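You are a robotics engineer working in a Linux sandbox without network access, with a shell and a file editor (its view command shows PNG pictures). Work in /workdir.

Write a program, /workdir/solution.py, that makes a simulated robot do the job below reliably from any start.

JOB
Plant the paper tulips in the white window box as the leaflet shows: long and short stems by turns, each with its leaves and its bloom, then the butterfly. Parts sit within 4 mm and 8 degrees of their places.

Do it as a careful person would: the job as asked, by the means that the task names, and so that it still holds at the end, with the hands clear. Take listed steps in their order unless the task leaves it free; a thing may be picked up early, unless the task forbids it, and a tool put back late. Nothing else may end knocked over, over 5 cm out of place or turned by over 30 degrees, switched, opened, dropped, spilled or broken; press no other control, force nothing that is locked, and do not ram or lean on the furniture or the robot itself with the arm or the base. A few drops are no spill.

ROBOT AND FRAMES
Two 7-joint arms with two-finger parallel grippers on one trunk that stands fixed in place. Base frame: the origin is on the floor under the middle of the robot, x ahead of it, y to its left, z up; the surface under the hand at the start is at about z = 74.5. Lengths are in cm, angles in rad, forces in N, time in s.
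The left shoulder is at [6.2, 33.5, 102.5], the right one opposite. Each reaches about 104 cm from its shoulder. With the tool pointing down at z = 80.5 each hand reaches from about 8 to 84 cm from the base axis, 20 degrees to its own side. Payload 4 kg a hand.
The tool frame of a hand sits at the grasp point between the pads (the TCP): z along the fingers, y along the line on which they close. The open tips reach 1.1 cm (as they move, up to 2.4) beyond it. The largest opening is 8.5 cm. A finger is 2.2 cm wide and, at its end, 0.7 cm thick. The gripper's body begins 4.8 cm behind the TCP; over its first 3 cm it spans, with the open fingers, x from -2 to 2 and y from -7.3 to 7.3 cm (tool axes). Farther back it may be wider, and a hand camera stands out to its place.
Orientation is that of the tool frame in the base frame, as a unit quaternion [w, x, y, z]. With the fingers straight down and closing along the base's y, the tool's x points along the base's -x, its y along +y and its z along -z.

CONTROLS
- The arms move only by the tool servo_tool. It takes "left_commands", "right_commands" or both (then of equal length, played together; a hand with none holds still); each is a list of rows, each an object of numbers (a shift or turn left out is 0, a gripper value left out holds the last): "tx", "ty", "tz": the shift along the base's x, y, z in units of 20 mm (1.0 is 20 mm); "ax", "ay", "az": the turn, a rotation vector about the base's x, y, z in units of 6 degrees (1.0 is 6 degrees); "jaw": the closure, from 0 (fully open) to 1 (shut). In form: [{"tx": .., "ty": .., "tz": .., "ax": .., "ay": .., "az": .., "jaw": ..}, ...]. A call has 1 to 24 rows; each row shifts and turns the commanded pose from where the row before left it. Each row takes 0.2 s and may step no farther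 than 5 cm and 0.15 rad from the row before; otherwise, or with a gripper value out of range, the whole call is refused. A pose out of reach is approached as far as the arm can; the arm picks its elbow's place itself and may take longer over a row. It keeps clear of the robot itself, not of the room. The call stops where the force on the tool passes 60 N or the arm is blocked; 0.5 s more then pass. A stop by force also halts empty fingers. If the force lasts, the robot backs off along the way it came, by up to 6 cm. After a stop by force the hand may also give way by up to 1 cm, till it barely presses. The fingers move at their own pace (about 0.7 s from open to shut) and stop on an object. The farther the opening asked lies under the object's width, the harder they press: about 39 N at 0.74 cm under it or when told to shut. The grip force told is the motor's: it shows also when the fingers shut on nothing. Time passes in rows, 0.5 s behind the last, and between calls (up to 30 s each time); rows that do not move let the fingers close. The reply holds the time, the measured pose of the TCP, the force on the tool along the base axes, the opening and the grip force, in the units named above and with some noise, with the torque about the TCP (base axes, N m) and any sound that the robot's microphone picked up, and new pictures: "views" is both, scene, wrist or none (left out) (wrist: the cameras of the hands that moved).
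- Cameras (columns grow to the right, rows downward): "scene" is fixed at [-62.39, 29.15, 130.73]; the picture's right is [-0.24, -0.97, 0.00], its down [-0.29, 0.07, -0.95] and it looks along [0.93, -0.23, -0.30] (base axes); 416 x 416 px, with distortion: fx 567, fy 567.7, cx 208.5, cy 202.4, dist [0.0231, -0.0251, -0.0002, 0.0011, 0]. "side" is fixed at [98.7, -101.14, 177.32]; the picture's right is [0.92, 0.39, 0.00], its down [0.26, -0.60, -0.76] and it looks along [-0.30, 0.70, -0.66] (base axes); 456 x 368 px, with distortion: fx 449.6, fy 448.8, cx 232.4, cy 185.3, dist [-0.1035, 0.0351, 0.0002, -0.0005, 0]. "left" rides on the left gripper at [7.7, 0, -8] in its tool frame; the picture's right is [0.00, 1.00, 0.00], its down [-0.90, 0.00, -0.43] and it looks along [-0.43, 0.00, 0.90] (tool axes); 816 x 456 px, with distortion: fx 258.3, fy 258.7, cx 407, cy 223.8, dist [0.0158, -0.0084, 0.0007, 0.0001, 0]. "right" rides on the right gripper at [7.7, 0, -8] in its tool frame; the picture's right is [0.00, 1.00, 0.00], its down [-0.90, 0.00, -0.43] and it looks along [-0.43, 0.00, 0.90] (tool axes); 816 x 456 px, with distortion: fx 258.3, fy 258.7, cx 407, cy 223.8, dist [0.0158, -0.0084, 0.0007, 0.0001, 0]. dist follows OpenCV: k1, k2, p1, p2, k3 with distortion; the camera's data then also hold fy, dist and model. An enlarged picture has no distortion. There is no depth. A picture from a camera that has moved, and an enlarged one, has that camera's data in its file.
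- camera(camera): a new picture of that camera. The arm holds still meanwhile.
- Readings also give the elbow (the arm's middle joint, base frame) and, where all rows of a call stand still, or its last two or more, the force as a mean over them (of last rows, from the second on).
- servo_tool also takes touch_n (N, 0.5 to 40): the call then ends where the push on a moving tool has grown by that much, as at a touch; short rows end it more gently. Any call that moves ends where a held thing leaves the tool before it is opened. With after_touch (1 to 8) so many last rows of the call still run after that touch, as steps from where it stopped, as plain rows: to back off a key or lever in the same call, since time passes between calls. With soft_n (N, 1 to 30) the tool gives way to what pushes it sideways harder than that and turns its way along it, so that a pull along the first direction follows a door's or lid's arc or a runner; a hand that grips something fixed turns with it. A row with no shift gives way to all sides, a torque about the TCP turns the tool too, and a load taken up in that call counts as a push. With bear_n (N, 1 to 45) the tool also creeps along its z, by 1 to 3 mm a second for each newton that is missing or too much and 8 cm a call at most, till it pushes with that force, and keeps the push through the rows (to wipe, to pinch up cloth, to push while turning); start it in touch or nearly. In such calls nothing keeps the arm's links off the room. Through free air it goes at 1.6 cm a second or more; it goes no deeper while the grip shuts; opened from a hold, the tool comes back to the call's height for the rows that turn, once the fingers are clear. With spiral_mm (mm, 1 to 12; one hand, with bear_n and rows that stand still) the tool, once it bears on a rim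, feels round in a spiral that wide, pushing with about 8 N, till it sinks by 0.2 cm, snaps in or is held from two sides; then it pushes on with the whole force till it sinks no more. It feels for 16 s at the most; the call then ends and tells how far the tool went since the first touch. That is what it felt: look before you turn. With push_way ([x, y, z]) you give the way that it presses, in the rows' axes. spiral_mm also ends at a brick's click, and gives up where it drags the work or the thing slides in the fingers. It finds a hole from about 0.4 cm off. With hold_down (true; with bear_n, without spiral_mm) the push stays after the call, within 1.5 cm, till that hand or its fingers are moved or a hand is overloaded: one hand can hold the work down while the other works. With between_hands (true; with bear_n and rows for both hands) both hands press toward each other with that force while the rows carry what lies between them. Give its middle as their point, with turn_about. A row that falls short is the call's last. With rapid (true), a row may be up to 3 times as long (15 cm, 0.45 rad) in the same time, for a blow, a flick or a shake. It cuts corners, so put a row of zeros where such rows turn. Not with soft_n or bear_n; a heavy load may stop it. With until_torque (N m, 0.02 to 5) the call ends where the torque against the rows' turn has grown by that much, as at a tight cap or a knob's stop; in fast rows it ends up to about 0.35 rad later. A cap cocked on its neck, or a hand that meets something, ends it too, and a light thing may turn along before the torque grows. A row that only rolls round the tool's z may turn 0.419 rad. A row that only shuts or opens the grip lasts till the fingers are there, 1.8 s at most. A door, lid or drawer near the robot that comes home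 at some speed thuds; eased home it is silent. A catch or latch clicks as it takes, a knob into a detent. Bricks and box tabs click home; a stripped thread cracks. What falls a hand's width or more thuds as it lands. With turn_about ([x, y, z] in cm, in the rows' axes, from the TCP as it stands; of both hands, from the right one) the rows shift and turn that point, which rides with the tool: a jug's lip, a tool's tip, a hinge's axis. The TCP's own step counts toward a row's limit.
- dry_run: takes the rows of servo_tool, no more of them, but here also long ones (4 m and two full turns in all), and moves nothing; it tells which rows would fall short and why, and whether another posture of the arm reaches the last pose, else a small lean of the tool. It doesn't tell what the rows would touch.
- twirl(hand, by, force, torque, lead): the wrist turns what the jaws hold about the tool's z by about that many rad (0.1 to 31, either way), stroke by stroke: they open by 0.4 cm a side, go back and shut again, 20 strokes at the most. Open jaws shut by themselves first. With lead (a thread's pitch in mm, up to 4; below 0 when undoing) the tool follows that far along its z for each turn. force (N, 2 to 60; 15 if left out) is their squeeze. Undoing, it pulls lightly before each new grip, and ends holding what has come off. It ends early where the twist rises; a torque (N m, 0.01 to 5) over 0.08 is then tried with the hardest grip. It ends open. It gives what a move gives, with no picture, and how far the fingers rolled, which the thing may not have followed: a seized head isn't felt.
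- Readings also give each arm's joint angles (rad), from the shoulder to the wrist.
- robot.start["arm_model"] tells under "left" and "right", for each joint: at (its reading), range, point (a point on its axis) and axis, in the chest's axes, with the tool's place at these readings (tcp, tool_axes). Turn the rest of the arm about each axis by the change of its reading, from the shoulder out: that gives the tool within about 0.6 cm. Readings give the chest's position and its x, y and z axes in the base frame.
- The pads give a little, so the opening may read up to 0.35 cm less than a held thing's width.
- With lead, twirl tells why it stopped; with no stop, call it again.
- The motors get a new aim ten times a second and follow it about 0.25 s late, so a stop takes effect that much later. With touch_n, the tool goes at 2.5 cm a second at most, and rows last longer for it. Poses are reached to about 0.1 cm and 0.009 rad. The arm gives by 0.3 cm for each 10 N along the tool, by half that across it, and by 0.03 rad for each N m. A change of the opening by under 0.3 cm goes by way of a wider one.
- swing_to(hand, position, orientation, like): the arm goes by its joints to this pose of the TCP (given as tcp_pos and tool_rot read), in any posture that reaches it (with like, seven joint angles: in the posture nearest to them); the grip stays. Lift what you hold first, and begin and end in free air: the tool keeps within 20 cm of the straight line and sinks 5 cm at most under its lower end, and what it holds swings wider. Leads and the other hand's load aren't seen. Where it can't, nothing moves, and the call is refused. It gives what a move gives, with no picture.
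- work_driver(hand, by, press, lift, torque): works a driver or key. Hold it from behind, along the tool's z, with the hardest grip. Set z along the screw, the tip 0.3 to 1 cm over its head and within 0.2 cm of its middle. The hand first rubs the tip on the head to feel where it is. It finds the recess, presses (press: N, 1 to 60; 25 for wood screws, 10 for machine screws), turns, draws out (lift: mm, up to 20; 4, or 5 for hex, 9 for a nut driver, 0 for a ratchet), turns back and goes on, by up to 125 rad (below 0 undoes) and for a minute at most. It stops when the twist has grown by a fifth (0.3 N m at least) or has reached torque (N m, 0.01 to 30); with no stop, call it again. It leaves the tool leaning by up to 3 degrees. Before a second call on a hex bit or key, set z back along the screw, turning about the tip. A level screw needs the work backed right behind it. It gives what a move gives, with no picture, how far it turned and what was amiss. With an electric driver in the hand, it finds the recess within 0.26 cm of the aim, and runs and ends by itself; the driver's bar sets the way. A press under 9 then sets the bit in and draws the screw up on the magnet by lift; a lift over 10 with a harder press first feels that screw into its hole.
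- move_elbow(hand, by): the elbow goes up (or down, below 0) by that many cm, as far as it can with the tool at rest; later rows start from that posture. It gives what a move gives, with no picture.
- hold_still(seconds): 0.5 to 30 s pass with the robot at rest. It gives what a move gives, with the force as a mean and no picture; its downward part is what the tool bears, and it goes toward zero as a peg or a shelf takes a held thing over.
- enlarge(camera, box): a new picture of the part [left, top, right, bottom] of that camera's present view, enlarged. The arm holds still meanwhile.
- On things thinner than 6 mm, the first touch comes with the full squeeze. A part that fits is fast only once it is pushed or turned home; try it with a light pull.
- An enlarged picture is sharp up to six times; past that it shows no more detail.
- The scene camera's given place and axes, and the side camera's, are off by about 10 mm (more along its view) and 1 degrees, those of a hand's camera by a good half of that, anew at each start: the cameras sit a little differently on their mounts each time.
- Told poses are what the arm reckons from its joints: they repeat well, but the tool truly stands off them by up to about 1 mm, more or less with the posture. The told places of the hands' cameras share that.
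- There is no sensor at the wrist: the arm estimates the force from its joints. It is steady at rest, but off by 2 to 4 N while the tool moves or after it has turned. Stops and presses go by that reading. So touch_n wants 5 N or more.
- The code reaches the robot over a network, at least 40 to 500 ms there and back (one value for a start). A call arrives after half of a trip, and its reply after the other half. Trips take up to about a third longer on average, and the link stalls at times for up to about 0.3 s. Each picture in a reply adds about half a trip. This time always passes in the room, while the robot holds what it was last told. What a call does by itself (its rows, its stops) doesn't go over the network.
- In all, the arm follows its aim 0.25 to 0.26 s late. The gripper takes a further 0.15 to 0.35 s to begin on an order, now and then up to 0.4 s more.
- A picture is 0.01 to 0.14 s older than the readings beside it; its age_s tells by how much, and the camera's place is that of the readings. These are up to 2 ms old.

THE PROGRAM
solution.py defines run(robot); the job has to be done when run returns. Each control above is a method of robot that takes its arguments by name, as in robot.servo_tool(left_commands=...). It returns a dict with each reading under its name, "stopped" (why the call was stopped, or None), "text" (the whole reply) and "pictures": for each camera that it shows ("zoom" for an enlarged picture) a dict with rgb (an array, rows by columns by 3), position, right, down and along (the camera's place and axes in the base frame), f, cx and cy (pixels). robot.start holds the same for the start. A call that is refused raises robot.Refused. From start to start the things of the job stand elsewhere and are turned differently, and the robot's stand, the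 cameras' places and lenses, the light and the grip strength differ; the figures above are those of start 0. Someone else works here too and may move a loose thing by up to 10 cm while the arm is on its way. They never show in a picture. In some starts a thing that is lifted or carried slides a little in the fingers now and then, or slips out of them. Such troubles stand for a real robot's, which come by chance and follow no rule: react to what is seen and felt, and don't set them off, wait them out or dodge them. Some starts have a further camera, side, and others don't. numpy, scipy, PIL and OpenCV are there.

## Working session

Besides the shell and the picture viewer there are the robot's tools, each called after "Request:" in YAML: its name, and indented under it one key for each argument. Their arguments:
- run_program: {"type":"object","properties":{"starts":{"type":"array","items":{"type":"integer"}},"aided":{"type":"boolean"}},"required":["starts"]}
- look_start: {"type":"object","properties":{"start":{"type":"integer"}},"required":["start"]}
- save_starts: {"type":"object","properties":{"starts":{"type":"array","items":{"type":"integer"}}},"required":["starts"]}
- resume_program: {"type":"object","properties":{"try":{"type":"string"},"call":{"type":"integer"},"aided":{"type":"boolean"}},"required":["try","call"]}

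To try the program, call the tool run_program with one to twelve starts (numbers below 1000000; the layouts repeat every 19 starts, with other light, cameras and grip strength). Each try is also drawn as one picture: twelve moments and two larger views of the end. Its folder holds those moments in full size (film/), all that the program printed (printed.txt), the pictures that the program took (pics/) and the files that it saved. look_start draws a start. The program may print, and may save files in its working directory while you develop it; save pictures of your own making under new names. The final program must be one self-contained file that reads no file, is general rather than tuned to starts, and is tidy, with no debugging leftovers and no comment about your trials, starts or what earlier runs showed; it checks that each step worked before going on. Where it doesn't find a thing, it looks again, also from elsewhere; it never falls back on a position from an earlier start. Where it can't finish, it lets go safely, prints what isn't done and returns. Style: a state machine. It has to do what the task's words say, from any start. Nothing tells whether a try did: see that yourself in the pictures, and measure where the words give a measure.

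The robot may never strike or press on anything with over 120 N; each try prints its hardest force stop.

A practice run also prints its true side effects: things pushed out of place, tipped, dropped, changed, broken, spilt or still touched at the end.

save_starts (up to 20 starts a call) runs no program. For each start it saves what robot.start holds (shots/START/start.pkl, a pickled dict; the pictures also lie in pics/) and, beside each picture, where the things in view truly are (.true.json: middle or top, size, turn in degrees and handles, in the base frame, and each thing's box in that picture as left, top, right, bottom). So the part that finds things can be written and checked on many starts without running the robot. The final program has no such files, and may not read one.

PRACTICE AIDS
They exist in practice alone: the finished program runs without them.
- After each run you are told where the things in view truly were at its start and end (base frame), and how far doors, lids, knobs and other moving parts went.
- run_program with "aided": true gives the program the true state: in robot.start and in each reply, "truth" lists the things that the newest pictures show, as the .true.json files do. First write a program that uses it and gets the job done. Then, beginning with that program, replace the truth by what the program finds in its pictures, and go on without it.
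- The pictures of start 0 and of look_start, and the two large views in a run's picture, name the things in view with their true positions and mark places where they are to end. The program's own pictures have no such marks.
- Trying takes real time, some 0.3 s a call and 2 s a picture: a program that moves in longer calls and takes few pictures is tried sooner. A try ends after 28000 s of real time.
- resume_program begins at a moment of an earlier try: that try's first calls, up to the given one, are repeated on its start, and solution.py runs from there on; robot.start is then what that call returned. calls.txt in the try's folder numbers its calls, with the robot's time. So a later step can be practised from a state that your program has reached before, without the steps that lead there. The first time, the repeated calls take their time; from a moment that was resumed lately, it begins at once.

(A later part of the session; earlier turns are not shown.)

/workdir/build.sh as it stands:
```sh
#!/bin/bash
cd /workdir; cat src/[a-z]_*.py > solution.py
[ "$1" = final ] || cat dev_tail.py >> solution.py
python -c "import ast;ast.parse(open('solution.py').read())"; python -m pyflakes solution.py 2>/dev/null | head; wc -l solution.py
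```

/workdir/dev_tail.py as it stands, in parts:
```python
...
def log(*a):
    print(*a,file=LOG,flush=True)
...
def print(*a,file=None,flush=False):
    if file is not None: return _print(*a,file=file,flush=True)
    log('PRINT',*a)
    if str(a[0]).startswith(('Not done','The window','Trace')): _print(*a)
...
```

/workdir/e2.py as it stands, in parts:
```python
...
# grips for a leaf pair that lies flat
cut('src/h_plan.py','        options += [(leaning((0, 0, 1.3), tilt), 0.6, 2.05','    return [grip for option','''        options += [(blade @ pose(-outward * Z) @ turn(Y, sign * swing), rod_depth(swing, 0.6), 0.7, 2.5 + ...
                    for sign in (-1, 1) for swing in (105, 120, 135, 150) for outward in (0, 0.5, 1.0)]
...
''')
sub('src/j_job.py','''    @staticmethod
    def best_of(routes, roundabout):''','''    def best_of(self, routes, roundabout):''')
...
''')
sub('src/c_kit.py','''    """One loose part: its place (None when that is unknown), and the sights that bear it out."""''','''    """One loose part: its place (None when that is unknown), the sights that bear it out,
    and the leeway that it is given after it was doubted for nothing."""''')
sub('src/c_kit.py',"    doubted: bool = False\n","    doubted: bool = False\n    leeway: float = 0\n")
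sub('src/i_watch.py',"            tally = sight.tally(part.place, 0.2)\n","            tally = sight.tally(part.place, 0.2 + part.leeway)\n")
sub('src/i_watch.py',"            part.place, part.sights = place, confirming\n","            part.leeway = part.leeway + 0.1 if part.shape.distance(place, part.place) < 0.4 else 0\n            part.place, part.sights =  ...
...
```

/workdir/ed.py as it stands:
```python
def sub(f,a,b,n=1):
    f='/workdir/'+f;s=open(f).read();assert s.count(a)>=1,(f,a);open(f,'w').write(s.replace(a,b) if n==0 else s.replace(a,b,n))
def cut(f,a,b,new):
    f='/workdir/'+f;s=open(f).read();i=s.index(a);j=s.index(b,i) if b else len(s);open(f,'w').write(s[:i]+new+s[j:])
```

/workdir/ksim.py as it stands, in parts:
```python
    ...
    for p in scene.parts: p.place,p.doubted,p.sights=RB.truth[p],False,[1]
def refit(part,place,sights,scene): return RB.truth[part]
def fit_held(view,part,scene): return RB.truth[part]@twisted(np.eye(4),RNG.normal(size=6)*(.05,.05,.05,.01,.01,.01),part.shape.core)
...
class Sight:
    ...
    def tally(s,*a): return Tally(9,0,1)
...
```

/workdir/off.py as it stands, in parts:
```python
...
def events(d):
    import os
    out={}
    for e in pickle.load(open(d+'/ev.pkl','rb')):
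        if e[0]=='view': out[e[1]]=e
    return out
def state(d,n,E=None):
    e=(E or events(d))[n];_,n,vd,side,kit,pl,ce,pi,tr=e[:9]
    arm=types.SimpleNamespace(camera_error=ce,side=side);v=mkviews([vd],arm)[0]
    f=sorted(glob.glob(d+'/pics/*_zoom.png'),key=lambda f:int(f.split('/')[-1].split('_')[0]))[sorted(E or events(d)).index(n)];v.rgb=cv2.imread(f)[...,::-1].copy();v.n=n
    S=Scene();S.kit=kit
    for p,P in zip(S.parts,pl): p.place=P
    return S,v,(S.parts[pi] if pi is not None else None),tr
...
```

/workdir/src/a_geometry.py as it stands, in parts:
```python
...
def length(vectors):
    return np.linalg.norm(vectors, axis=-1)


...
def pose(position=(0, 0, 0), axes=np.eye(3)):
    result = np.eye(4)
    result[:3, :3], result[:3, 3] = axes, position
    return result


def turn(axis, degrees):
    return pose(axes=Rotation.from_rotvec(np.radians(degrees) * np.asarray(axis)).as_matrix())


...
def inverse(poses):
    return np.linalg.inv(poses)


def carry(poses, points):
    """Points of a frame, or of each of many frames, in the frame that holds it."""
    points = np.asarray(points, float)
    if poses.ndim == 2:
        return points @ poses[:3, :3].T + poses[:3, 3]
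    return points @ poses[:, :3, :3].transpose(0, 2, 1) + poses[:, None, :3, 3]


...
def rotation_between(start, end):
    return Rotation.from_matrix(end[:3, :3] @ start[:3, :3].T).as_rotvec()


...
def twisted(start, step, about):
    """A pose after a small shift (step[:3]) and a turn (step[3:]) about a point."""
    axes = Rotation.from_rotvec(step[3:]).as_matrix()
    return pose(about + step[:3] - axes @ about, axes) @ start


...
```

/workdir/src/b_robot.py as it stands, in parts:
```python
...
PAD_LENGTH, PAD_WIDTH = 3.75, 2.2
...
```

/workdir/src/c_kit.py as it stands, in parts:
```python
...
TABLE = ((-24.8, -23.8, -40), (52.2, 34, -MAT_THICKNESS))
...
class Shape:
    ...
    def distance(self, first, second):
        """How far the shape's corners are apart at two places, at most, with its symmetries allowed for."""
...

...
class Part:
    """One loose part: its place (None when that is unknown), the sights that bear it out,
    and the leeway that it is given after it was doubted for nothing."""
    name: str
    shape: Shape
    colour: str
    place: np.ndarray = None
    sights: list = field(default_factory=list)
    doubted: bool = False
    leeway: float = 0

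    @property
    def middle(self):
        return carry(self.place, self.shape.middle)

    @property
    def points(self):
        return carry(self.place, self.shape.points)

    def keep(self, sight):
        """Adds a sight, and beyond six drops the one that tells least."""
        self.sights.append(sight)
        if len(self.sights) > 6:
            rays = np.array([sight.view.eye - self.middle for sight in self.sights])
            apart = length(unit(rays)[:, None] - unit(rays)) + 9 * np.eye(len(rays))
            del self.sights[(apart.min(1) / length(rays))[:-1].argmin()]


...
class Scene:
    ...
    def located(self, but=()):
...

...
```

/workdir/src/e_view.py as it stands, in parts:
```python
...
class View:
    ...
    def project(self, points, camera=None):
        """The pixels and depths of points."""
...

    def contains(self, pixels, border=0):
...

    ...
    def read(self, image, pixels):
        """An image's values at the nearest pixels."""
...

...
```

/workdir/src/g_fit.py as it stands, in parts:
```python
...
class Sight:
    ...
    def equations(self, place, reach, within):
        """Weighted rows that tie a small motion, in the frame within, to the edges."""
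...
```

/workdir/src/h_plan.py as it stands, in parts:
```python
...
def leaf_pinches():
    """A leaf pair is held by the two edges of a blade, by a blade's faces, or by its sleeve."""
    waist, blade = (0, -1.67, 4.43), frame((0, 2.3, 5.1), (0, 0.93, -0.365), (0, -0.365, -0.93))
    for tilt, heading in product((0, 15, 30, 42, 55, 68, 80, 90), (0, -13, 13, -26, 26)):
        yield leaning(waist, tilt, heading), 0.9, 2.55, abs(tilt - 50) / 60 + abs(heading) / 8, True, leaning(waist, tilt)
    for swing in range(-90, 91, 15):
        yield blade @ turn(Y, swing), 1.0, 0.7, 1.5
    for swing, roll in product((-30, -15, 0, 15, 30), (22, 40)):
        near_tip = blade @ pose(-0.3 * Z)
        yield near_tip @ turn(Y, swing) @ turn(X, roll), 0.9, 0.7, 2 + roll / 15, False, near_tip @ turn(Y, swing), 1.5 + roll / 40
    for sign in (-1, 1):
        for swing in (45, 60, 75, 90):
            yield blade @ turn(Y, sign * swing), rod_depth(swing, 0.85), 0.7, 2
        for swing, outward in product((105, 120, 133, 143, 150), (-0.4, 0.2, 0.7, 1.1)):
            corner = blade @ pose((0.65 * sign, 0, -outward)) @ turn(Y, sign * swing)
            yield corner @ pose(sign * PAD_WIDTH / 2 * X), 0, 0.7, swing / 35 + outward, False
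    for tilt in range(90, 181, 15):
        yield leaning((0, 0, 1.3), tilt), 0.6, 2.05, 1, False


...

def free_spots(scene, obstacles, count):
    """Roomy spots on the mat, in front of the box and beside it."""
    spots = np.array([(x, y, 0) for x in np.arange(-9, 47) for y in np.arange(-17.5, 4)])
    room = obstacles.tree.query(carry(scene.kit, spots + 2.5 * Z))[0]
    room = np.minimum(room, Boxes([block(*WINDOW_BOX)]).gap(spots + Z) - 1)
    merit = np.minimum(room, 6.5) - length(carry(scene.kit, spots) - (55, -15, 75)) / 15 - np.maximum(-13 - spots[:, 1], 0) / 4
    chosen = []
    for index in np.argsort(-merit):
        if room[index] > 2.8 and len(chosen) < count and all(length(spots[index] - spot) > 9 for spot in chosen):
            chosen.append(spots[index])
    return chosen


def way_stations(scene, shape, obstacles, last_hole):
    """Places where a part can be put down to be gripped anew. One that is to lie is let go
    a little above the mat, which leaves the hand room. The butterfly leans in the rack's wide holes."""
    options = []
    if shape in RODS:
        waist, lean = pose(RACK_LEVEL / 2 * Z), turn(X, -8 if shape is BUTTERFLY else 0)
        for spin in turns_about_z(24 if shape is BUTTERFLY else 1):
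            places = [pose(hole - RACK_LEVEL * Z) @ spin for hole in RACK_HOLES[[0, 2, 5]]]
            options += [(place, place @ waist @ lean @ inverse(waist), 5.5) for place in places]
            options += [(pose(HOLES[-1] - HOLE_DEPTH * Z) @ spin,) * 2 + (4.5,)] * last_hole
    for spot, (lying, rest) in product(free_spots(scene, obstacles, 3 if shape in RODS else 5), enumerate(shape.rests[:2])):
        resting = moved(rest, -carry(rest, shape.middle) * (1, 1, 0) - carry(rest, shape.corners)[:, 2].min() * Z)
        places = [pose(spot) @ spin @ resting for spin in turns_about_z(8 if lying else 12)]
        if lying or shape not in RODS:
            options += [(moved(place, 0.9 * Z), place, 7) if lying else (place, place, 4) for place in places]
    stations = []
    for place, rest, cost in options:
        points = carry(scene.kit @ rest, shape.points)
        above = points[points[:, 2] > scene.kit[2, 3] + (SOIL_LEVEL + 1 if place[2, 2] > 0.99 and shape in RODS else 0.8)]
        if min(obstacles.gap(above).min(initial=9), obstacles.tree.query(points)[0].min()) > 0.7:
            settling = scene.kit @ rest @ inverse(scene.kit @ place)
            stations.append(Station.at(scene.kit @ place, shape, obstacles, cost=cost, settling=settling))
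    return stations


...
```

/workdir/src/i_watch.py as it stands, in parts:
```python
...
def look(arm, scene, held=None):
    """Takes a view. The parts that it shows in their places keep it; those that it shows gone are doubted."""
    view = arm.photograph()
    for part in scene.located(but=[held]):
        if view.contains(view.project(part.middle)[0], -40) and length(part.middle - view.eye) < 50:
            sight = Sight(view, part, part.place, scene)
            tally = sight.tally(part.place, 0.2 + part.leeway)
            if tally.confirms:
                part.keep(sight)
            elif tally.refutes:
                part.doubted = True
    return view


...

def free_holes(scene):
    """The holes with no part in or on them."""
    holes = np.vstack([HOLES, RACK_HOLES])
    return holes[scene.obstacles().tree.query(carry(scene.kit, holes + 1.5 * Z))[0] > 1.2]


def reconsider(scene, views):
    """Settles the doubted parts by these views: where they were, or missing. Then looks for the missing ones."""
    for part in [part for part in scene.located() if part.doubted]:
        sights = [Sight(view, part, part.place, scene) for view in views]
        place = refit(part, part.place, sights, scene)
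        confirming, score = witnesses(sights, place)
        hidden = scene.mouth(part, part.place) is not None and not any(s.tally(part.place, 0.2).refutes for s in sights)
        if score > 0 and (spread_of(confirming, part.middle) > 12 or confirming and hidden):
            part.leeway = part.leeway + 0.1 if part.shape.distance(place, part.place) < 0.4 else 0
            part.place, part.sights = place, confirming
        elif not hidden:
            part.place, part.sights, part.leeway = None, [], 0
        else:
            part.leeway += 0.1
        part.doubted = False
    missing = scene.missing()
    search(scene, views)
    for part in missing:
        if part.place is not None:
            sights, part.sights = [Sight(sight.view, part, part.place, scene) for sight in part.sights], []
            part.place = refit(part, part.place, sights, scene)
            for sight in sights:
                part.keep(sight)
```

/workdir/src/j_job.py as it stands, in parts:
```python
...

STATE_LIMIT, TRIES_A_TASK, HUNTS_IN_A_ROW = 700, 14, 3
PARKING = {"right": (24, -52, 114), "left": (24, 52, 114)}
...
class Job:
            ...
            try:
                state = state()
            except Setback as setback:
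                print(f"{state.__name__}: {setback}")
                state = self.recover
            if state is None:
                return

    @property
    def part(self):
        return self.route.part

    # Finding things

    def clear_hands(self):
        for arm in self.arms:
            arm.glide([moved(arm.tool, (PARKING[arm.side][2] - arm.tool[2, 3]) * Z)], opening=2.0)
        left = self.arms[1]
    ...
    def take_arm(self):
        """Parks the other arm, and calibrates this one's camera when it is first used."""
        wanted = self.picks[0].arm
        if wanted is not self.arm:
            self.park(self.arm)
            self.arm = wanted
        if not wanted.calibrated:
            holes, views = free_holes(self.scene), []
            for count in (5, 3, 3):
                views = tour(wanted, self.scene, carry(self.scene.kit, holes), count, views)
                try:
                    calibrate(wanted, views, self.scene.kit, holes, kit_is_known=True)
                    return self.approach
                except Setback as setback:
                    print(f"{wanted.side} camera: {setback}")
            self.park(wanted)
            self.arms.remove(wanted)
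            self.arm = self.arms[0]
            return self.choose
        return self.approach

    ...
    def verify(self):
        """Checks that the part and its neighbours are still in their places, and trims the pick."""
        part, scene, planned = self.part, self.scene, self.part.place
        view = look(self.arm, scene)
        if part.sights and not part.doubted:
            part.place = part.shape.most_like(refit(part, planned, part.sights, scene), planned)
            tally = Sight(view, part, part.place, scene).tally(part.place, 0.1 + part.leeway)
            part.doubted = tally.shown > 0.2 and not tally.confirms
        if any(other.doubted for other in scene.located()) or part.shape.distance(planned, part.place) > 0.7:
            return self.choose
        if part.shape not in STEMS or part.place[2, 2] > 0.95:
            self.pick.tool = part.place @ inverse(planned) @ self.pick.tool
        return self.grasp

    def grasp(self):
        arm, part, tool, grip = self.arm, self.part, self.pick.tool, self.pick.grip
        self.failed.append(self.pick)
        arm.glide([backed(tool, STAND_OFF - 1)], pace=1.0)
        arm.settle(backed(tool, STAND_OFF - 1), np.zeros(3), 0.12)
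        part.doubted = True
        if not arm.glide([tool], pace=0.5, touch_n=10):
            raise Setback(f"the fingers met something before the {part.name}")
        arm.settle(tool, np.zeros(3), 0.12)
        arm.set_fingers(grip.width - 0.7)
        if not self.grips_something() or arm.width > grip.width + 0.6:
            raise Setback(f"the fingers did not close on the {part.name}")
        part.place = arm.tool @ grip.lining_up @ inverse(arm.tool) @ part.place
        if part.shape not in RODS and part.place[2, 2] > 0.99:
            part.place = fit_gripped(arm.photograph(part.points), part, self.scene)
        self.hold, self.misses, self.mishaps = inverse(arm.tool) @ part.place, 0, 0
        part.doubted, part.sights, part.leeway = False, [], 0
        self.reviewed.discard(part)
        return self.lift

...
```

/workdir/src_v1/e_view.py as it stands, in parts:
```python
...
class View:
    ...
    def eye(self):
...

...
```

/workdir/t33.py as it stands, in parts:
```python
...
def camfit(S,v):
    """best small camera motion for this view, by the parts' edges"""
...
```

```bash
cd /workdir; python - <<'E'
from ed import *
sub('src/h_plan.py','''        for swing, outward in product((105, 120, 133, 143, 150), (-0.4, 0.2, 0.7, 1.1)):
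            corner = blade @ pose((0.65 * sign, 0, -outward)) @ turn(Y, sign * swing)
            yield corner @ pose(sign * PAD_WIDTH / 2 * X), 0, 0.7, swing / 35 + outward, False
''','''        for (swing, inset), outward in product(((105, 0.7), (120, 0.7), (134, 0.7), (140, 0.58), (144, 0.42)), (-0.3, 0.2, 0.8)):
            corner = blade @ pose((sign * inset, 0, -outward)) @ turn(Y, sign * swing)
            yield corner @ pose(sign * PAD_WIDTH / 2 * X), 0, 0.7, swing / 25 + outward - 2 * inset, False
''')
sub('src/i_watch.py','''def free_holes(scene):''','''def align_camera(arm, views, scene):
    """Trims a camera's calibration until the located parts' outlines lie on their edges in the views."""
    for reach in (0.8, 0.5, 0.3, 0.2):
        rows = np.vstack([np.diag([3, 3, 3, 100, 100, 100, 0])[:6]] + [
            Sight(view, part, part.place, scene).equations(part.place, reach, view.camera)
            for view in views for part in scene.located() if view.contains(view.project(part.middle)[0])])
        step = np.linalg.lstsq(rows[:, :6], rows[:, 6], rcond=None)[0]
        arm.camera_error = arm.camera_error @ inverse(twisted(np.eye(4), step, np.zeros(3)))


def free_holes(scene):''')
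sub('src/j_job.py','''kit_is_known=True)
''','''kit_is_known=True)
                    align_camera(wanted, views, self.scene)
''')
sub('ksim.py','def refit(','def align_camera(*a): pass\ndef refit(')
E
OMP_NUM_THREADS=1 python t25.py | grep -A3 "^L"; cat > t35.py <<'E'
exec(open('t33.py').read().split("if __name__")[0])
d='runs/014_start4';E=events(d);S,v0,_,_=state(d,591,E);arm=v0.arm;V=[]
for n in (580,582,584,586,588): v=state(d,n,E)[1];v.arm=arm;V.append(v)
S=state(d,580,E)[0]
for e in (arm.camera_error.copy(),np.eye(4)):
    arm.camera_error=e;t=time.time();align_camera(arm,V,S);print(arm.camera_error[:3,3],np.degrees(rotation_between(np.eye(4),arm.camera_error)),time.time()-t)
print([(q.name,Sight(v0,q,q.place,S).tally(q.place,.2)) for q in S.located() if Sight(v0,q,q.place,S).tally(q.place,.2).refutes],camfit(S,v0))
E
OMP_NUM_THREADS=1 python t35.py
```

```text
L 8 at [ 51.78 -19.02   0.12] axis [ 0.95  0.05 -0.29] base [ 83.81 -62.26  75.52] rise [0.  0.  1.5] 212 lowest -2.415101868144106
   gap 0.90 span [ 70.2 113.3] w 0.7 c 4.1 tilt 34 az 32
   gap 2.19 span [ 70.2 113.3] w 0.7 c 4.1 tilt 34 az 32
   gap 0.71 span [ 70.7 113.7] w 0.7 c 4.6 tilt 34 az 32
--
L 9 at [51.86 -8.79  0.06] axis [ 0.96 -0.03 -0.28] base [ 91.11 -48.04  75.46] rise [0.  0.  1.5] 212 lowest -2.405982945629617
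   gap 2.14 span [ 71.3 103.9] w 0.7 c 4.6 tilt 39 az 25
   gap 2.20 span [ 71.8 104.4] w 0.7 c 5.1 tilt 39 az 25
   gap 0.43 span [ 73.  105.7] w 0.7 c 4.1 tilt 35 az 26
--
L 10 at [51.78 -2.77  0.18] axis [ 0.95  0.05 -0.31] base [ 41.43 -53.28  75.58] rise [ 0.  0. 10.] 212 lowest -2.4237592759524063
   gap 0.45 span [31.7 84. ] w 0.7 c 3.7 tilt 27 az 35
   gap 0.45 span [31.7 84. ] w 0.7 c 3.7 tilt 27 az 35
   gap 0.69 span [29.7 80.9] w 0.7 c 4.1 tilt 33 az 33
--
L 13 at [ 51.61 -10.81   0.18] axis [ 0.95  0.02 -0.31] base [ 89.51 -49.29  75.58] rise [0.  0.  1.5] 212 lowest -2.4237592759524063
   gap 0.78 span [ 72.3 106.8] w 0.7 c 4.1 tilt 33 az 31
   gap 2.19 span [ 72.3 106.8] w 0.7 c 4.1 tilt 33 az 31
   gap 0.63 span [ 72.8 107.2] w 0.7 c 4.6 tilt 33 az 31
--
L 12 at [37.3  18.77  0.  ] axis [0. 0. 1.] base [100.3   3.   75.4] rise [0.  0.  1.5] 212 lowest 0.0
   gap 1.00 span [72.7 86.7] w 0.7 c 4.7 tilt 61 az 85
   gap 1.00 span [72.7 86.7] w 0.7 c 4.7 tilt 61 az 85
   gap 0.52 span [70.3 80.6] w 0.7 c 4.7 tilt 63 az 72
[0.6  0.26 0.76] [ 0.5  -0.14  0.03] 1.6517000198364258
[0.52 0.32 0.69] [ 0.58 -0.11  0.02] 1.620302438735962
[] (array([ 0.15,  0.  , -0.11]), array([-0.15, -0.33,  0.44]), 348)
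```

```bash
cd /workdir; python - <<'E'
from ed import *
sub('src/i_watch.py',"for reach in (0.8, 0.5, 0.3, 0.2):","for reach in (0.8, 0.5, 0.3, 0.3, 0.2, 0.2):")
cut('src/c_kit.py','    """One loose part: its place','    @property\n    def middle','''    """One loose part: its place (None when that is unknown), the sights that bear it out,
    and the viewpoints from which this place has been doubted."""
    name: str
    shape: Shape
    colour: str
    place: np.ndarray = None
    sights: list = field(default_factory=list)
    doubted: bool = False
    alarms: list = field(default_factory=list)

    @property
    def leeway(self):
        """How far off its outline may seem, which grows with each false alarm."""
        return 0.1 * min(len(self.alarms), 3)

''')
sub('src/c_kit.py','''    def keep(self, sight):''','''    def doubt(self, view):
        """Doubts the place on account of a view, unless a view from there has raised a false alarm before."""
        if all(length(view.eye - eye) > 4 for eye in self.alarms):
            self.doubted = True
            self.alarms.append(view.eye)

    def keep(self, sight):''')
sub('src/i_watch.py','''            elif tally.refutes:
                part.doubted = True''','''            elif tally.refutes:
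                part.doubt(view)''')
sub('src/i_watch.py','''            part.leeway = part.leeway + 0.1 if part.shape.distance(place, part.place) < 0.4 else 0
            part.place, part.sights = place, confirming
        elif not hidden:
            part.place, part.sights, part.leeway = None, [], 0
        else:
            part.leeway += 0.1
''','''            part.alarms = part.alarms if part.shape.distance(place, part.place) < 0.4 else []
            part.place, part.sights = place, confirming
        elif not hidden:
            part.place, part.sights, part.alarms = None, [], []
''')
sub('src/j_job.py',"""            part.doubted = tally.shown > 0.2 and not tally.confirms
""","""            if tally.shown > 0.2 and not tally.confirms:
                part.doubt(view)
""")
sub('src/j_job.py',"part.doubted, part.sights, part.leeway = False, [], 0","part.doubted, part.sights, part.alarms = False, [], []")
sub('src/j_job.py',"700, 14, 3","700, 18, 3")
E
grep -n leeway src/*.py; export OMP_NUM_THREADS=1; (timeout 570 python ksim.py 4 9 10 > tmp/k1.txt &  timeout 570 python ksim.py 12 13 8 > tmp/k2.txt; wait); cat tmp/k1.txt tmp/k2.txt
```

```text
src/c_kit.py:128:    def leeway(self):
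src/i_watch.py:51:            tally = sight.tally(part.place, 0.2 + part.leeway)
src/j_job.py:223:            tally = Sight(view, part, part.place, scene).tally(part.place, 0.1 + part.leeway)
OK  L4 picks 18 t 637 swings 10 gap (0.42, 'grasp', 'butterfly') carry n 769 z 20/37 off 0.00 cpu 83 {'refused': 3}
  pick leaf pair[37  7  3] r c6.9 w0.7 t48 a92
    -> [ 34 -13   0] up1.0 t48 a46
  pick leaf pair[48 15  3] r c4.1 w2.5 t68 a70
  pick butterfly[-12  15   1] r c11.6 w0.8 t39 a29
    -> [-14 -16   0] up1.0 t50 a-14
OK  L9 picks 20 t 711 swings 12 gap (0.53, 'aim', 'leaf pair') carry n 934 z 21/38 off 0.00 cpu 188 {'refused': 1}
  pick leaf pair[37 -5  3] r c6.8 w0.7 t21 a-6
    -> [ 34 -18   0] up1.0 t21 a-3
  pick leaf pair[55 -9 -1] r c18.7 w0.7 t35 a26
    -> [ 32 -20   2] up0.1 t55 a67
  pick leaf pair[ 34 -17   1] r c7.4 w0.7 t5 a46
    -> [ 34 -18   0] up1.0 t89 a56
  pick butterfly[-22  13   0] r c9.8 w0.8 t2 a108
    -> [-14 -16   0] up1.0 t90 a-14
OK  L10 picks 19 t 710 swings 23 gap (0.67, 'grasp', 'butterfly') carry n 883 z 21/44 off 0.00 cpu 105 
  pick leaf pair[54 -3 -1] r c20.0 w0.7 t33 a-27
    -> [ 44 -12   2] up0.1 t55 a-62
  pick leaf pair[ 46 -13   1] r c7.6 w0.7 t9 a176
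    -> [34 -9  0] up1.0 t76 a170
  pick butterfly[-7 -4  1] r c7.8 w0.8 t35 a92
    -> [28  0  1] up1.0 t50 a-134
OK  L12 picks 19 t 646 swings 10 gap (0.4, 'release', 'pink bloom') carry n 799 z 19/32 off 0.00 cpu 103 
  pick leaf pair[37 20  5] r c10.3 w0.7 t61 a84
    -> [ 46 -13   0] up1.0 t21 a56
  pick leaf pair[44 12  3] r c7.0 w0.7 t48 a52
    -> [ 46 -14   0] up1.0 t48 a46
  pick butterfly[ -3 -10   1] r c9.5 w0.8 t50 a10
    -> [-14 -16   0] up1.0 t35 a15
OK  L13 picks 21 t 778 swings 19 gap (-0.04, 'grasp', 'butterfly') carry n 1085 z 20/32 off 0.00 cpu 179 
  pick leaf pair[44 17  3] r c8.8 w0.7 t62 a62
    -> [46 -7  0] up1.0 t62 a74
  pick leaf pair[ 54 -11  -1] r c19.2 w0.7 t33 a31
    -> [ -9 -11   2] up0.1 t55 a22
  pick leaf pair[ -6 -11   1] r c7.7 w0.7 t25 a157
    -> [46 -8  0] up1.0 t62 a8
  pick butterfly[-15   1   3] r c19.5 w0.8 t24 a-49
    -> [40 -7  1] up0.1 t20 a-10
  pick butterfly[ 34 -10   1] r c8.2 w0.8 t35 a34
    -> [-14 -16   0] up1.0 t50 a-30
OK  L8 picks 21 t 734 swings 17 gap (0.65, 'push_home', 'leaf pair') carry n 984 z 21/74 off 0.01 cpu 165 
  pick leaf pair[24  7  3] r c7.0 w0.7 t21 a-2
    -> [ 34 -17   0] up1.0 t21 a26
  pick leaf pair[47 -1  3] r c6.9 w0.7 t62 a30
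    -> [ 34 -17   0] up1.0 t62 a38
  pick leaf pair[ 54 -19  -1] r c18.9 w0.7 t34 a32
    -> [ 32 -20   2] up0.1 t55 a67
  pick leaf pair[ 34 -18   1] r c7.4 w0.7 t5 a45
    -> [ 34 -17   0] up1.0 t89 a56
  pick butterfly[  2 -20   1] r c8.9 w0.8 t9 a-81
    -> [-14  -6   0] up1.0 t70 a150
```

```bash
cd /workdir; python - <<'E'
from ed import *
sub('src/h_plan.py','''def free_spots(scene, obstacles, count):''','''def brink(spots):
    """How near to the table's edge spots of the kit's frame are: 1 at the edge, 0 from 13 cm inward."""
    low, high = np.array(TABLE)[:, :2]
    return np.maximum(1 - np.minimum(spots[..., :2] - low, high - spots[..., :2]).min(-1) / 13, 0)


def free_spots(scene, obstacles, count):''')
sub('src/h_plan.py',"- np.maximum(-13 - spots[:, 1], 0) / 4","- 4 * brink(spots)")
sub('src/h_plan.py',"RACK_HOLES[[0, 2, 5]]","RACK_HOLES[[0, 2, 4]]")
sub('src/h_plan.py',"""            settling = scene.kit @ rest @ inverse(scene.kit @ place)
""","""            settling, cost = scene.kit @ rest @ inverse(scene.kit @ place), cost + 3 * brink(carry(rest, shape.middle))
""")
E
./build.sh
```

```text
2330 solution.py
```

Request:
run_program:
  starts: [4,8,9,10,12,13]
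  aided: true

```text
start 4: the program ran to its end; ended at 1359 s after 615 calls; force stops 0; side effects: none; picture: runs/015_start4/film.png
truly, at the start (base frame, cm): long paper stem middle [46.1, 7.2, 83.4], turned -45.0 degrees; paper leaf pair middle [74.3, -30.2, 78.9], turned 138.0 degrees; red paper tulip middle [64.8, -15.6, 77.9], turned 86.0 degrees; short paper stem middle [39.1, 0.2, 81.9], turned -45.0 degrees; paper leaf pair middle [85.8, -43.8, 78.0], turned 47.0 degrees; yellow paper tulip middle [45.0, -12.0, 77.9], turned 43.0 degrees; long paper stem middle [49.7, 10.8, 83.4], turned -45.0 degrees; paper leaf pair middle [91.8, -19.8, 78.9], turned 27.0 degrees; pink paper tulip middle [73.9, -22.8, 77.9], turned -162.0 degrees; short paper stem middle [42.6, 3.7, 81.9], turned -45.0 degrees; paper leaf pair middle [91.5, -36.3, 78.9], turned 97.0 degrees; purple paper tulip middle [56.4, -9.8, 77.9], turned 74.0 degrees; long paper stem middle [53.2, 14.3, 83.4], turned -45.0 degrees; paper leaf pair middle [104.7, -20.8, 78.9], turned -52.0 degrees; orange paper tulip middle [55.2, -20.7, 77.9], turned 12.0 degrees; blue butterfly pick middle [63.8, 20.5, 76.0], turned -124.0 degrees
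truly, at the end (base frame, cm): long paper stem middle [76.2, -13.7, 84.4], turned -56.0 degrees; paper leaf pair middle [64.5, -1.9, 83.4], turned 135.0 degrees; red paper tulip middle [60.6, 1.9, 92.9], turned -45.0 degrees; short paper stem middle [72.3, -9.7, 82.9], turned -46.0 degrees; paper leaf pair middle [59.7, -13.2, 76.6], turned 59.0 degrees; yellow paper tulip middle [64.6, -1.9, 89.9], turned 45.0 degrees; long paper stem middle [60.6, 2.0, 84.4], turned -41.0 degrees; paper leaf pair middle [68.4, -5.9, 83.4], turned -46.0 degrees; pink paper tulip middle [68.4, -5.9, 92.9], turned 134.0 degrees; short paper stem middle [64.6, -2.0, 82.9], turned -36.0 degrees; paper leaf pair middle [60.6, 2.0, 83.4], turned 134.0 degrees; purple paper tulip middle [56.4, -9.8, 77.9], turned 75.0 degrees; long paper stem middle [68.4, -5.9, 84.4], turned -56.0 degrees; paper leaf pair middle [72.2, -9.7, 83.4], turned -45.0 degrees; orange paper tulip middle [76.2, -13.7, 92.9], turned -45.0 degrees; blue butterfly pick middle [79.9, -18.0, 82.3], turned -45.0 degrees
Not done: leaf pair at hole 5, purple bloom at hole 4

start 8: the program ran to its end; ended at 1428 s after 672 calls; force stops 0; side effects: none; picture: runs/015_start8/film.png
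truly, at the start (base frame, cm): long paper stem middle [46.1, -6.9, 83.4], turned -45.0 degrees; paper leaf pair middle [73.3, -49.1, 78.9], turned 68.0 degrees; red paper tulip middle [66.8, -36.2, 77.9], turned -168.0 degrees; short paper stem middle [39.1, -14.0, 81.9], turned -45.0 degrees; paper leaf pair middle [82.1, -24.1, 78.9], turned -137.0 degrees; yellow paper tulip middle [42.6, -19.4, 77.9], turned 161.0 degrees; long paper stem middle [49.7, -3.4, 83.4], turned -45.0 degrees; paper leaf pair middle [93.4, -46.0, 78.9], turned -26.0 degrees; pink paper tulip middle [72.5, -39.9, 77.9], turned 48.0 degrees; short paper stem middle [42.6, -10.4, 81.9], turned -45.0 degrees; paper leaf pair middle [86.3, -64.5, 74.5], turned 138.0 degrees; purple paper tulip middle [52.7, -32.4, 77.9], turned -46.0 degrees; long paper stem middle [53.2, 0.2, 83.4], turned -45.0 degrees; paper leaf pair middle [104.2, -32.5, 78.9], turned -91.0 degrees; orange paper tulip middle [62.2, -28.6, 77.9], turned 3.0 degrees; blue butterfly pick middle [47.5, -28.6, 75.7], turned 144.0 degrees
truly, at the end (base frame, cm): long paper stem middle [68.4, -20.0, 84.4], turned -51.0 degrees; paper leaf pair middle [60.6, -12.2, 83.4], turned 135.0 degrees; red paper tulip middle [60.7, -12.1, 92.9], turned 135.0 degrees; short paper stem middle [64.5, -16.1, 82.9], turned -44.0 degrees; paper leaf pair middle [68.4, -20.0, 83.4], turned -44.0 degrees; yellow paper tulip middle [64.6, -16.1, 89.9], turned 135.0 degrees; long paper stem middle [60.7, -12.2, 84.4], turned -56.0 degrees; paper leaf pair middle [72.3, -23.9, 83.4], turned -42.0 degrees; pink paper tulip middle [68.4, -19.9, 92.9], turned -45.0 degrees; short paper stem middle [72.3, -23.8, 82.9], turned -42.0 degrees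; paper leaf pair middle [76.2, -27.8, 83.4], turned -45.0 degrees; purple paper tulip middle [72.3, -23.8, 89.9], turned -45.0 degrees; long paper stem middle [76.2, -27.7, 84.4], turned -35.0 degrees; paper leaf pair middle [64.5, -16.1, 83.4], turned -47.0 degrees; orange paper tulip middle [76.2, -27.8, 92.9], turned -45.0 degrees; blue butterfly pick middle [79.8, -32.2, 82.3], turned -46.0 degrees
The window box is planted.

start 9: the program ran to its end; ended at 1122 s after 480 calls; force stops 0; side effects: none; picture: runs/015_start9/film.png
truly, at the start (base frame, cm): long paper stem middle [46.1, 0.2, 83.4], turned -45.0 degrees; paper leaf pair middle [74.5, -44.5, 78.9], turned 141.0 degrees; red paper tulip middle [61.8, -34.8, 77.9], turned -77.0 degrees; short paper stem middle [39.1, -6.9, 81.9], turned -45.0 degrees; paper leaf pair middle [93.4, -50.5, 74.5], turned 133.0 degrees; yellow paper tulip middle [51.2, -7.9, 77.9], turned -10.0 degrees; long paper stem middle [49.7, 3.7, 83.4], turned -45.0 degrees; paper leaf pair middle [83.4, -34.6, 78.9], turned -141.0 degrees; pink paper tulip middle [78.4, -36.7, 77.9], turned -141.0 degrees; short paper stem middle [42.6, -3.4, 81.9], turned -45.0 degrees; paper leaf pair middle [94.6, -38.3, 78.9], turned -129.0 degrees; purple paper tulip middle [51.3, -21.6, 77.9], turned 148.0 degrees; long paper stem middle [53.2, 7.2, 83.4], turned -45.0 degrees; paper leaf pair middle [102.1, -31.7, 78.9], turned 92.0 degrees; orange paper tulip middle [64.9, -26.7, 77.9], turned 122.0 degrees; blue butterfly pick middle [54.3, 18.5, 75.6], turned 153.0 degrees
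truly, at the end (base frame, cm): long paper stem middle [76.2, -20.7, 84.4], turned -50.0 degrees; paper leaf pair middle [60.6, -5.2, 83.4], turned 135.0 degrees; red paper tulip middle [60.6, -5.1, 92.9], turned -45.0 degrees; short paper stem middle [64.6, -9.0, 82.9], turned -49.0 degrees; paper leaf pair middle [76.1, -20.7, 83.4], turned -45.0 degrees; yellow paper tulip middle [64.6, -9.0, 89.9], turned -45.0 degrees; long paper stem middle [60.6, -5.1, 84.4], turned -46.0 degrees; paper leaf pair middle [72.3, -16.8, 83.4], turned -45.0 degrees; pink paper tulip middle [68.4, -12.9, 92.9], turned -136.0 degrees; short paper stem middle [72.3, -16.8, 82.9], turned -40.0 degrees; paper leaf pair middle [68.3, -12.9, 83.4], turned -45.0 degrees; purple paper tulip middle [72.3, -16.8, 89.9], turned 134.0 degrees; long paper stem middle [68.4, -12.9, 84.4], turned -44.0 degrees; paper leaf pair middle [64.5, -9.0, 83.4], turned 135.0 degrees; orange paper tulip middle [76.2, -20.7, 92.9], turned 135.0 degrees; blue butterfly pick middle [79.8, -25.1, 82.3], turned -45.0 degrees
The window box is planted.

start 10: the program ran to its end; ended at 1260 s after 579 calls; force stops 0; side effects: none; picture: runs/015_start10/film.png
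truly, at the start (base frame, cm): long paper stem middle [37.7, 12.5, 83.4], turned -90.0 degrees; paper leaf pair middle [41.6, -56.6, 74.5], turned -87.0 degrees; red paper tulip middle [36.0, -25.5, 77.9], turned -66.0 degrees; short paper stem middle [27.7, 12.5, 81.9], turned -90.0 degrees; paper leaf pair middle [31.9, -39.5, 78.9], turned 93.0 degrees; yellow paper tulip middle [36.1, 1.2, 77.9], turned 153.0 degrees; long paper stem middle [42.7, 12.5, 83.4], turned -90.0 degrees; paper leaf pair middle [23.1, -19.8, 78.9], turned -14.0 degrees; pink paper tulip middle [26.4, -33.1, 77.9], turned 133.0 degrees; short paper stem middle [32.7, 12.5, 81.9], turned -90.0 degrees; paper leaf pair middle [26.6, -46.8, 78.9], turned 127.0 degrees; purple paper tulip middle [35.8, -6.3, 77.9], turned 130.0 degrees; long paper stem middle [47.8, 12.5, 83.4], turned -90.0 degrees; paper leaf pair middle [57.5, -41.3, 78.9], turned 150.0 degrees; orange paper tulip middle [35.9, -14.0, 77.9], turned -18.0 degrees; blue butterfly pick middle [40.9, 5.5, 75.9], turned -87.0 degrees
truly, at the end (base frame, cm): long paper stem middle [44.3, -23.5, 84.4], turned -79.0 degrees; paper leaf pair middle [44.3, -23.5, 83.4], turned -90.0 degrees; red paper tulip middle [44.2, -1.6, 92.9], turned 90.0 degrees; short paper stem middle [44.2, -7.0, 82.9], turned -86.0 degrees; paper leaf pair middle [44.3, -1.5, 83.4], turned 91.0 degrees; yellow paper tulip middle [44.3, -7.0, 89.9], turned 180.0 degrees; long paper stem middle [44.3, -12.5, 84.4], turned -101.0 degrees; paper leaf pair middle [44.3, -12.5, 83.4], turned -90.0 degrees; pink paper tulip middle [44.3, -12.6, 92.9], turned 91.0 degrees; short paper stem middle [44.2, -18.0, 82.9], turned -85.0 degrees; paper leaf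 pair middle [44.2, -7.0, 83.4], turned 89.0 degrees; purple paper tulip middle [44.2, -17.9, 89.9], turned -90.0 degrees; long paper stem middle [44.2, -1.5, 84.4], turned -96.0 degrees; paper leaf pair middle [44.3, -18.0, 83.4], turned 90.0 degrees; orange paper tulip middle [44.2, -23.5, 92.9], turned -90.0 degrees; blue butterfly pick middle [43.7, -29.2, 82.3], turned -90.0 degrees
The window box is planted.

start 12: the program ran to its end; ended at 855 s after 446 calls; force stops 0; side effects: none; picture: runs/015_start12/film.png
truly, at the start (base frame, cm): long paper stem middle [46.1, 21.4, 83.4], turned -45.0 degrees; paper leaf pair middle [75.4, -27.5, 78.9], turned -106.0 degrees; red paper tulip middle [64.5, -9.0, 77.9], turned -45.0 degrees; short paper stem middle [39.1, 14.3, 81.9], turned -45.0 degrees; paper leaf pair middle [86.8, -25.6, 78.9], turned -131.0 degrees; yellow paper tulip middle [44.4, 3.8, 77.9], turned -3.0 degrees; long paper stem middle [49.7, 24.9, 83.4], turned -45.0 degrees; paper leaf pair middle [89.2, -19.2, 78.9], turned -134.0 degrees; pink paper tulip middle [72.3, -15.0, 77.9], turned -46.0 degrees; short paper stem middle [42.6, 17.9, 81.9], turned -45.0 degrees; paper leaf pair middle [100.3, 3.0, 78.9], turned 130.0 degrees; purple paper tulip middle [52.8, -3.0, 77.9], turned 109.0 degrees; long paper stem middle [53.2, 28.5, 83.4], turned -45.0 degrees; paper leaf pair middle [99.9, -6.7, 78.9], turned 167.0 degrees; orange paper tulip middle [59.6, -4.1, 77.9], turned -45.0 degrees; blue butterfly pick middle [53.0, 10.5, 75.9], turned -125.0 degrees
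truly, at the end (base frame, cm): long paper stem middle [68.4, 8.3, 84.4], turned -52.0 degrees; paper leaf pair middle [60.6, 16.1, 83.4], turned -45.0 degrees; red paper tulip middle [60.6, 16.1, 92.9], turned -45.0 degrees; short paper stem middle [72.3, 4.4, 82.9], turned -40.0 degrees; paper leaf pair middle [64.5, 12.2, 83.4], turned -45.0 degrees; yellow paper tulip middle [64.5, 12.3, 89.9], turned -46.0 degrees; long paper stem middle [60.6, 16.1, 84.4], turned -43.0 degrees; paper leaf pair middle [68.3, 8.3, 83.4], turned -44.0 degrees; pink paper tulip middle [68.4, 8.3, 92.9], turned 45.0 degrees; short paper stem middle [64.5, 12.2, 82.9], turned -36.0 degrees; paper leaf pair middle [76.2, 0.5, 83.4], turned 135.0 degrees; purple paper tulip middle [72.3, 4.4, 89.9], turned 134.0 degrees; long paper stem middle [76.2, 0.5, 84.4], turned -49.0 degrees; paper leaf pair middle [72.3, 4.5, 83.4], turned 135.0 degrees; orange paper tulip middle [76.2, 0.5, 92.9], turned -45.0 degrees; blue butterfly pick middle [79.9, -3.9, 82.3], turned -45.0 degrees
The window box is planted.

start 13: the program ran to its end; ended at 1142 s after 544 calls; force stops 0; side effects: none; picture: runs/015_start13/film.png
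truly, at the start (base frame, cm): long paper stem middle [46.1, 0.2, 83.4], turned -45.0 degrees; paper leaf pair middle [79.8, -50.6, 78.9], turned 48.0 degrees; red paper tulip middle [64.9, -22.1, 77.9], turned 97.0 degrees; short paper stem middle [39.1, -6.9, 81.9], turned -45.0 degrees; paper leaf pair middle [91.9, -51.6, 74.5], turned -44.0 degrees; yellow paper tulip middle [48.4, -19.9, 77.9], turned -38.0 degrees; long paper stem middle [49.6, 4.1, 83.4], turned -44.0 degrees; paper leaf pair middle [90.6, -40.4, 78.9], turned -143.0 degrees; pink paper tulip middle [71.3, -37.2, 77.9], turned -8.0 degrees; short paper stem middle [42.6, -3.4, 81.9], turned -45.0 degrees; paper leaf pair middle [75.1, -9.2, 78.9], turned -139.0 degrees; purple paper tulip middle [58.3, -16.4, 77.9], turned -90.0 degrees; long paper stem middle [53.3, 7.6, 83.4], turned -46.0 degrees; paper leaf pair middle [103.4, -24.2, 78.9], turned 29.0 degrees; orange paper tulip middle [59.6, -25.3, 77.9], turned -45.0 degrees; blue butterfly pick middle [51.2, 5.6, 78.1], turned -149.0 degrees
truly, at the end (base frame, cm): long paper stem middle [76.2, -20.7, 84.4], turned -48.0 degrees; paper leaf pair middle [60.6, -5.1, 83.4], turned 135.0 degrees; red paper tulip middle [60.7, -5.2, 92.9], turned -135.0 degrees; short paper stem middle [64.5, -9.0, 82.9], turned -49.0 degrees; paper leaf pair middle [76.2, -20.6, 83.4], turned 135.0 degrees; yellow paper tulip middle [64.5, -9.0, 89.9], turned -45.0 degrees; long paper stem middle [60.6, -5.2, 84.4], turned -38.0 degrees; paper leaf pair middle [64.5, -9.0, 83.4], turned -45.0 degrees; pink paper tulip middle [68.4, -12.9, 92.9], turned -45.0 degrees; short paper stem middle [72.3, -16.8, 82.9], turned -40.0 degrees; paper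 leaf pair middle [68.4, -12.8, 83.4], turned -45.0 degrees; purple paper tulip middle [72.3, -16.8, 89.9], turned -136.0 degrees; long paper stem middle [68.4, -12.9, 84.4], turned -44.0 degrees; paper leaf pair middle [72.3, -16.8, 83.4], turned -45.0 degrees; orange paper tulip middle [76.2, -20.7, 92.9], turned -45.0 degrees; blue butterfly pick middle [79.8, -25.1, 82.3], turned -45.0 degrees
The window box is planted.
```

```bash
cd /workdir; cat > brief.sh <<'E'
#!/bin/bash
# only the unusual lines of a run's log
for d in "$@"; do echo "== $d"; grep -v "^   held\|^   stop.*changed by as much\| aim \| grasp width\| push_home release\|verify grasp\|bring aim goal\|cost [01]\.\| release 1 \[array(\[0\.[01]\| lift \| take_arm\| approach" $d/log.txt | cut -c1-${W:-170}; done
E
chmod +x brief.sh; ./brief.sh runs/015_start4 runs/015_start8
```

```text
== runs/015_start4
5 82s survey missing [] kit [60.59  1.98 75.42] -45.05 cam [ 0.34  0.2  -0.35] [-0.36 -0.12  0.34] cpu 68
177 396s verify choose err [ 1.57 -1.33 -1.25] tilt 55.9/0 yaw -129/47.0 
178 396s choose -> inspect [('leaf pair', array([ 51.7, -14.4,   0.9]))] 
178 410s inspect missing [] 
PRINT lift: the leaf pair does not show in the fingers
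PRINT aim: the leaf pair does not show in the fingers
PRINT aim: the leaf pair does not show in the fingers
212 474s release 0 [array([0.9, 0.8])] err [ 3.53 -3.89  0.88] tilt 0.1/0 yaw -44/135.0 
215 474s choose -> inspect [('long stem', array([11. ,  0. ,  9.1])), ('long stem', array([22.1,  0.1,  9. ])), ('leaf pair', array([10.8, -0.2,  8.1]))] 
215 490s inspect missing [] 
222 490s choose leaf pair [37.4  6.7  2.8] cost 6.9 right w 0.7 tilt 48 az 92 cpu 29
237 553s release 1 [] err [0.05 0.1  0.01] tilt 0.1/0 yaw 162/-18.0 
265 602s choose leaf pair [47.3 15.1  2.7] cost 4.1 right w 2.55 tilt 67 az 69 
283 665s release 1 [] err [-0.07  0.05  0.03] tilt 0.0/0 yaw -79/-79.0 
313 712s choose -> inspect [('long stem', array([11.1,  0.2,  9. ]))] 
313 738s inspect missing [] 
325 738s choose SETBACK no way to fetch a leaf pair
PRINT choose: no way to fetch a leaf pair
350 780s choose SETBACK no way to fetch a purple bloom
PRINT choose: no way to fetch a purple bloom
   refused 367 swing_to it found no way there; nothing moved
404 885s release 1 [array([0.72, 1.48])] err [-0.27  0.3   0.67] tilt 1.5/0 yaw 45/134.0 
407 885s choose -> inspect [('pink bloom', array([10.7, -0. , 18.1]))] 
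407 906s inspect missing [] 
431 938s insert try_again left [0.12 0.64 2.8 ] f [ 0.9 -0.2 -1.7] 
PRINT the orange bloom did not go home
470 994s release 1 [array([0.65, 0.63])] err [-0.02  0.71 -0.24] tilt 0.1/0 yaw -134/-45.0 
473 994s choose -> inspect [('orange bloom', array([21.6,  0.5, 17.2]))] 
473 1024s inspect missing [] 
486 1024s choose orange bloom [22.  -0.1 17.5] cost 9.4 right w 3.55 tilt 16 az 87 cpu 5
487 1034s verify choose err [-0.09  0.06 -0.02] tilt 104.1/0 yaw -45/-45.0 
488 1034s choose -> inspect [('orange bloom', array([22. , -0.1, 17.5]))] 
488 1048s inspect missing ['orange bloom'] 
495 1048s choose -> hunt [] 
495 1089s hunt missing ['orange bloom'] cpu 6
508 1089s choose -> hunt [] 
508 1126s hunt missing [] cpu 6
522 1132s verify choose err [-0.01  0.56 -0.32] tilt 1.6/0 yaw -133/-45.0 
523 1132s choose -> inspect [('orange bloom', array([21.7,  0.4, 17.1]))] 
523 1151s inspect missing ['orange bloom'] 
533 1151s choose -> hunt [] 
533 1188s hunt missing ['orange bloom'] cpu 4
546 1188s choose -> hunt [] 
546 1211s hunt missing ['orange bloom'] cpu 5
555 1211s choose -> hunt [] 
555 1229s hunt missing [] cpu 5
564 1229s choose butterfly [-12.   15.2   0.7] cost 11.6 right w 0.8 tilt 38 az 30 cpu 20
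582 1295s release 1 [] err [-0.03  0.02 -0.04] tilt 4.5/3 yaw -136/45.0 
611 1347s choose -> finish [] 
PRINT Not done: leaf pair at hole 5, purple bloom at hole 4
== runs/015_start8
6 84s survey missing [] kit [ 60.62 -12.26  75.36] -44.95 cam [0.19 0.12 0.52] [-0.42  0.28  0.18] cpu 69
85 209s insert try_again left [0.13 0.02 4.31] f [1.8 2.8 0.6] 
PRINT the long stem did not go home
166 346s choose leaf pair [45.  16.4  2.8] cost 2.3 right w 2.55 tilt 54 az 57 
189 386s choose leaf pair [23.6  6.8  2.8] cost 7.0 right w 0.7 tilt 21 az -1 cpu 60
209 457s release 1 [] err [ 0.15 -0.11 -0.03] tilt 0.1/0 yaw 40/-140.0 
237 506s choose leaf pair [47.  -0.7  2.8] cost 7.1 right w 0.7 tilt 35 az 51 cpu 59
255 570s release 1 [] err [-0.05  0.03 -0.03] tilt 0.0/0 yaw 131/-49.0 
282 607s choose leaf pair [ 54.4 -18.9  -0.6] cost 19.5 right w 0.7 tilt 33 az 31 cpu 27
296 665s release 1 [] err [-0.27  0.12 -0.12] tilt 84.1/85 yaw -85/-87.0 
299 665s choose -> inspect [('leaf pair', array([-6. , -9.5,  1. ]))] 
299 692s inspect missing [] 
309 692s choose leaf pair [-5.6 -9.5  1.5] cost 7.4 right w 0.7 tilt 24 az 161 cpu 27
324 749s release 1 [] err [ 0.14 -0.17 -0.03] tilt 0.2/0 yaw -18/-18.0 
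328 755s verify choose err [ 0.14 -0.17 -0.03] tilt 0.2/0 yaw -18/-18.0 
329 755s choose -> inspect [('leaf pair', array([-5.9, -9.5,  2.8]))] 
329 780s inspect missing [] 
401 896s release 1 [array([0.24, 0.96])] err [-0.06 -0.08  0.19] tilt 0.8/0 yaw 46/-45.0 
404 896s choose -> inspect [('long stem', array([22.1, -0. ,  9.1]))] 
404 907s inspect missing [] 
453 980s release 1 [array([0.32, 0.99])] err [-0.06 -0.14  0.28] tilt 0.9/0 yaw 45/-45.0 
477 1018s release 1 [array([0.45, 1.49])] err [-0.1  -0.52 -0.04] tilt 1.0/0 yaw 44/-46.0 
480 1018s choose -> inspect [('orange bloom', array([22.1, -0.4, 17.4]))] 
480 1030s inspect missing [] 
488 1037s verify choose err [-0.05 -0.29  0.25] tilt 3.4/0 yaw 133/-46.0 
489 1037s choose -> inspect [('orange bloom', array([22. , -0.2, 17.7]))] 
489 1048s inspect missing [] 
515 1083s release 1 [array([0.5 , 1.32])] err [-0.18 -0.51  0.2 ] tilt 1.0/0 yaw 136/-45.0 
518 1083s choose -> inspect [('orange bloom', array([22.2, -0.4, 17.7]))] 
518 1093s inspect missing ['orange bloom'] 
525 1093s choose -> hunt [] 
525 1124s hunt missing ['orange bloom'] cpu 4
536 1124s choose -> hunt [] 
536 1145s hunt missing [] cpu 4
557 1172s insert try_again left [-0.16 -0.43  2.77] f [ 1.2  0.2 -0.2] 
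PRINT the orange bloom did not go home
568 1188s release 1 [array([0.52, 2.23])] err [-0.19 -0.48  0.28] tilt 1.3/0 yaw -133/-45.0 
571 1188s choose -> inspect [('orange bloom', array([22.2, -0.4, 17.7]))] 
571 1200s inspect missing [] 
579 1205s verify choose err [-0.14 -0.45  0.3 ] tilt 1.0/0 yaw 136/-45.0 
580 1205s choose -> inspect [('orange bloom', array([22.2, -0.4, 17.8]))] 
580 1215s inspect missing ['orange bloom'] 
587 1215s choose -> hunt [] 
587 1233s hunt missing ['orange bloom'] cpu 4
596 1233s choose -> hunt [] 
596 1266s hunt missing [] cpu 5
608 1266s choose butterfly [  2.2 -19.8   0.7] cost 9.7 right w 0.8 tilt 8 az -80 cpu 18
625 1322s release 0 [] err [-0.07  0.56 -0.06] tilt 8.2/0 yaw 15/-165.0 
628 1322s choose -> inspect [('butterfly', array([-15.1,  -5.9,   7. ]))] 
628 1350s inspect missing [] 
   refused 652 swing_to it found no way there; nothing moved
   refused 653 swing_to it found no way there; nothing moved
   refused 655 swing_to it found no way there; nothing moved
667 1414s choose -> finish [] 
PRINT The window box is planted.
```

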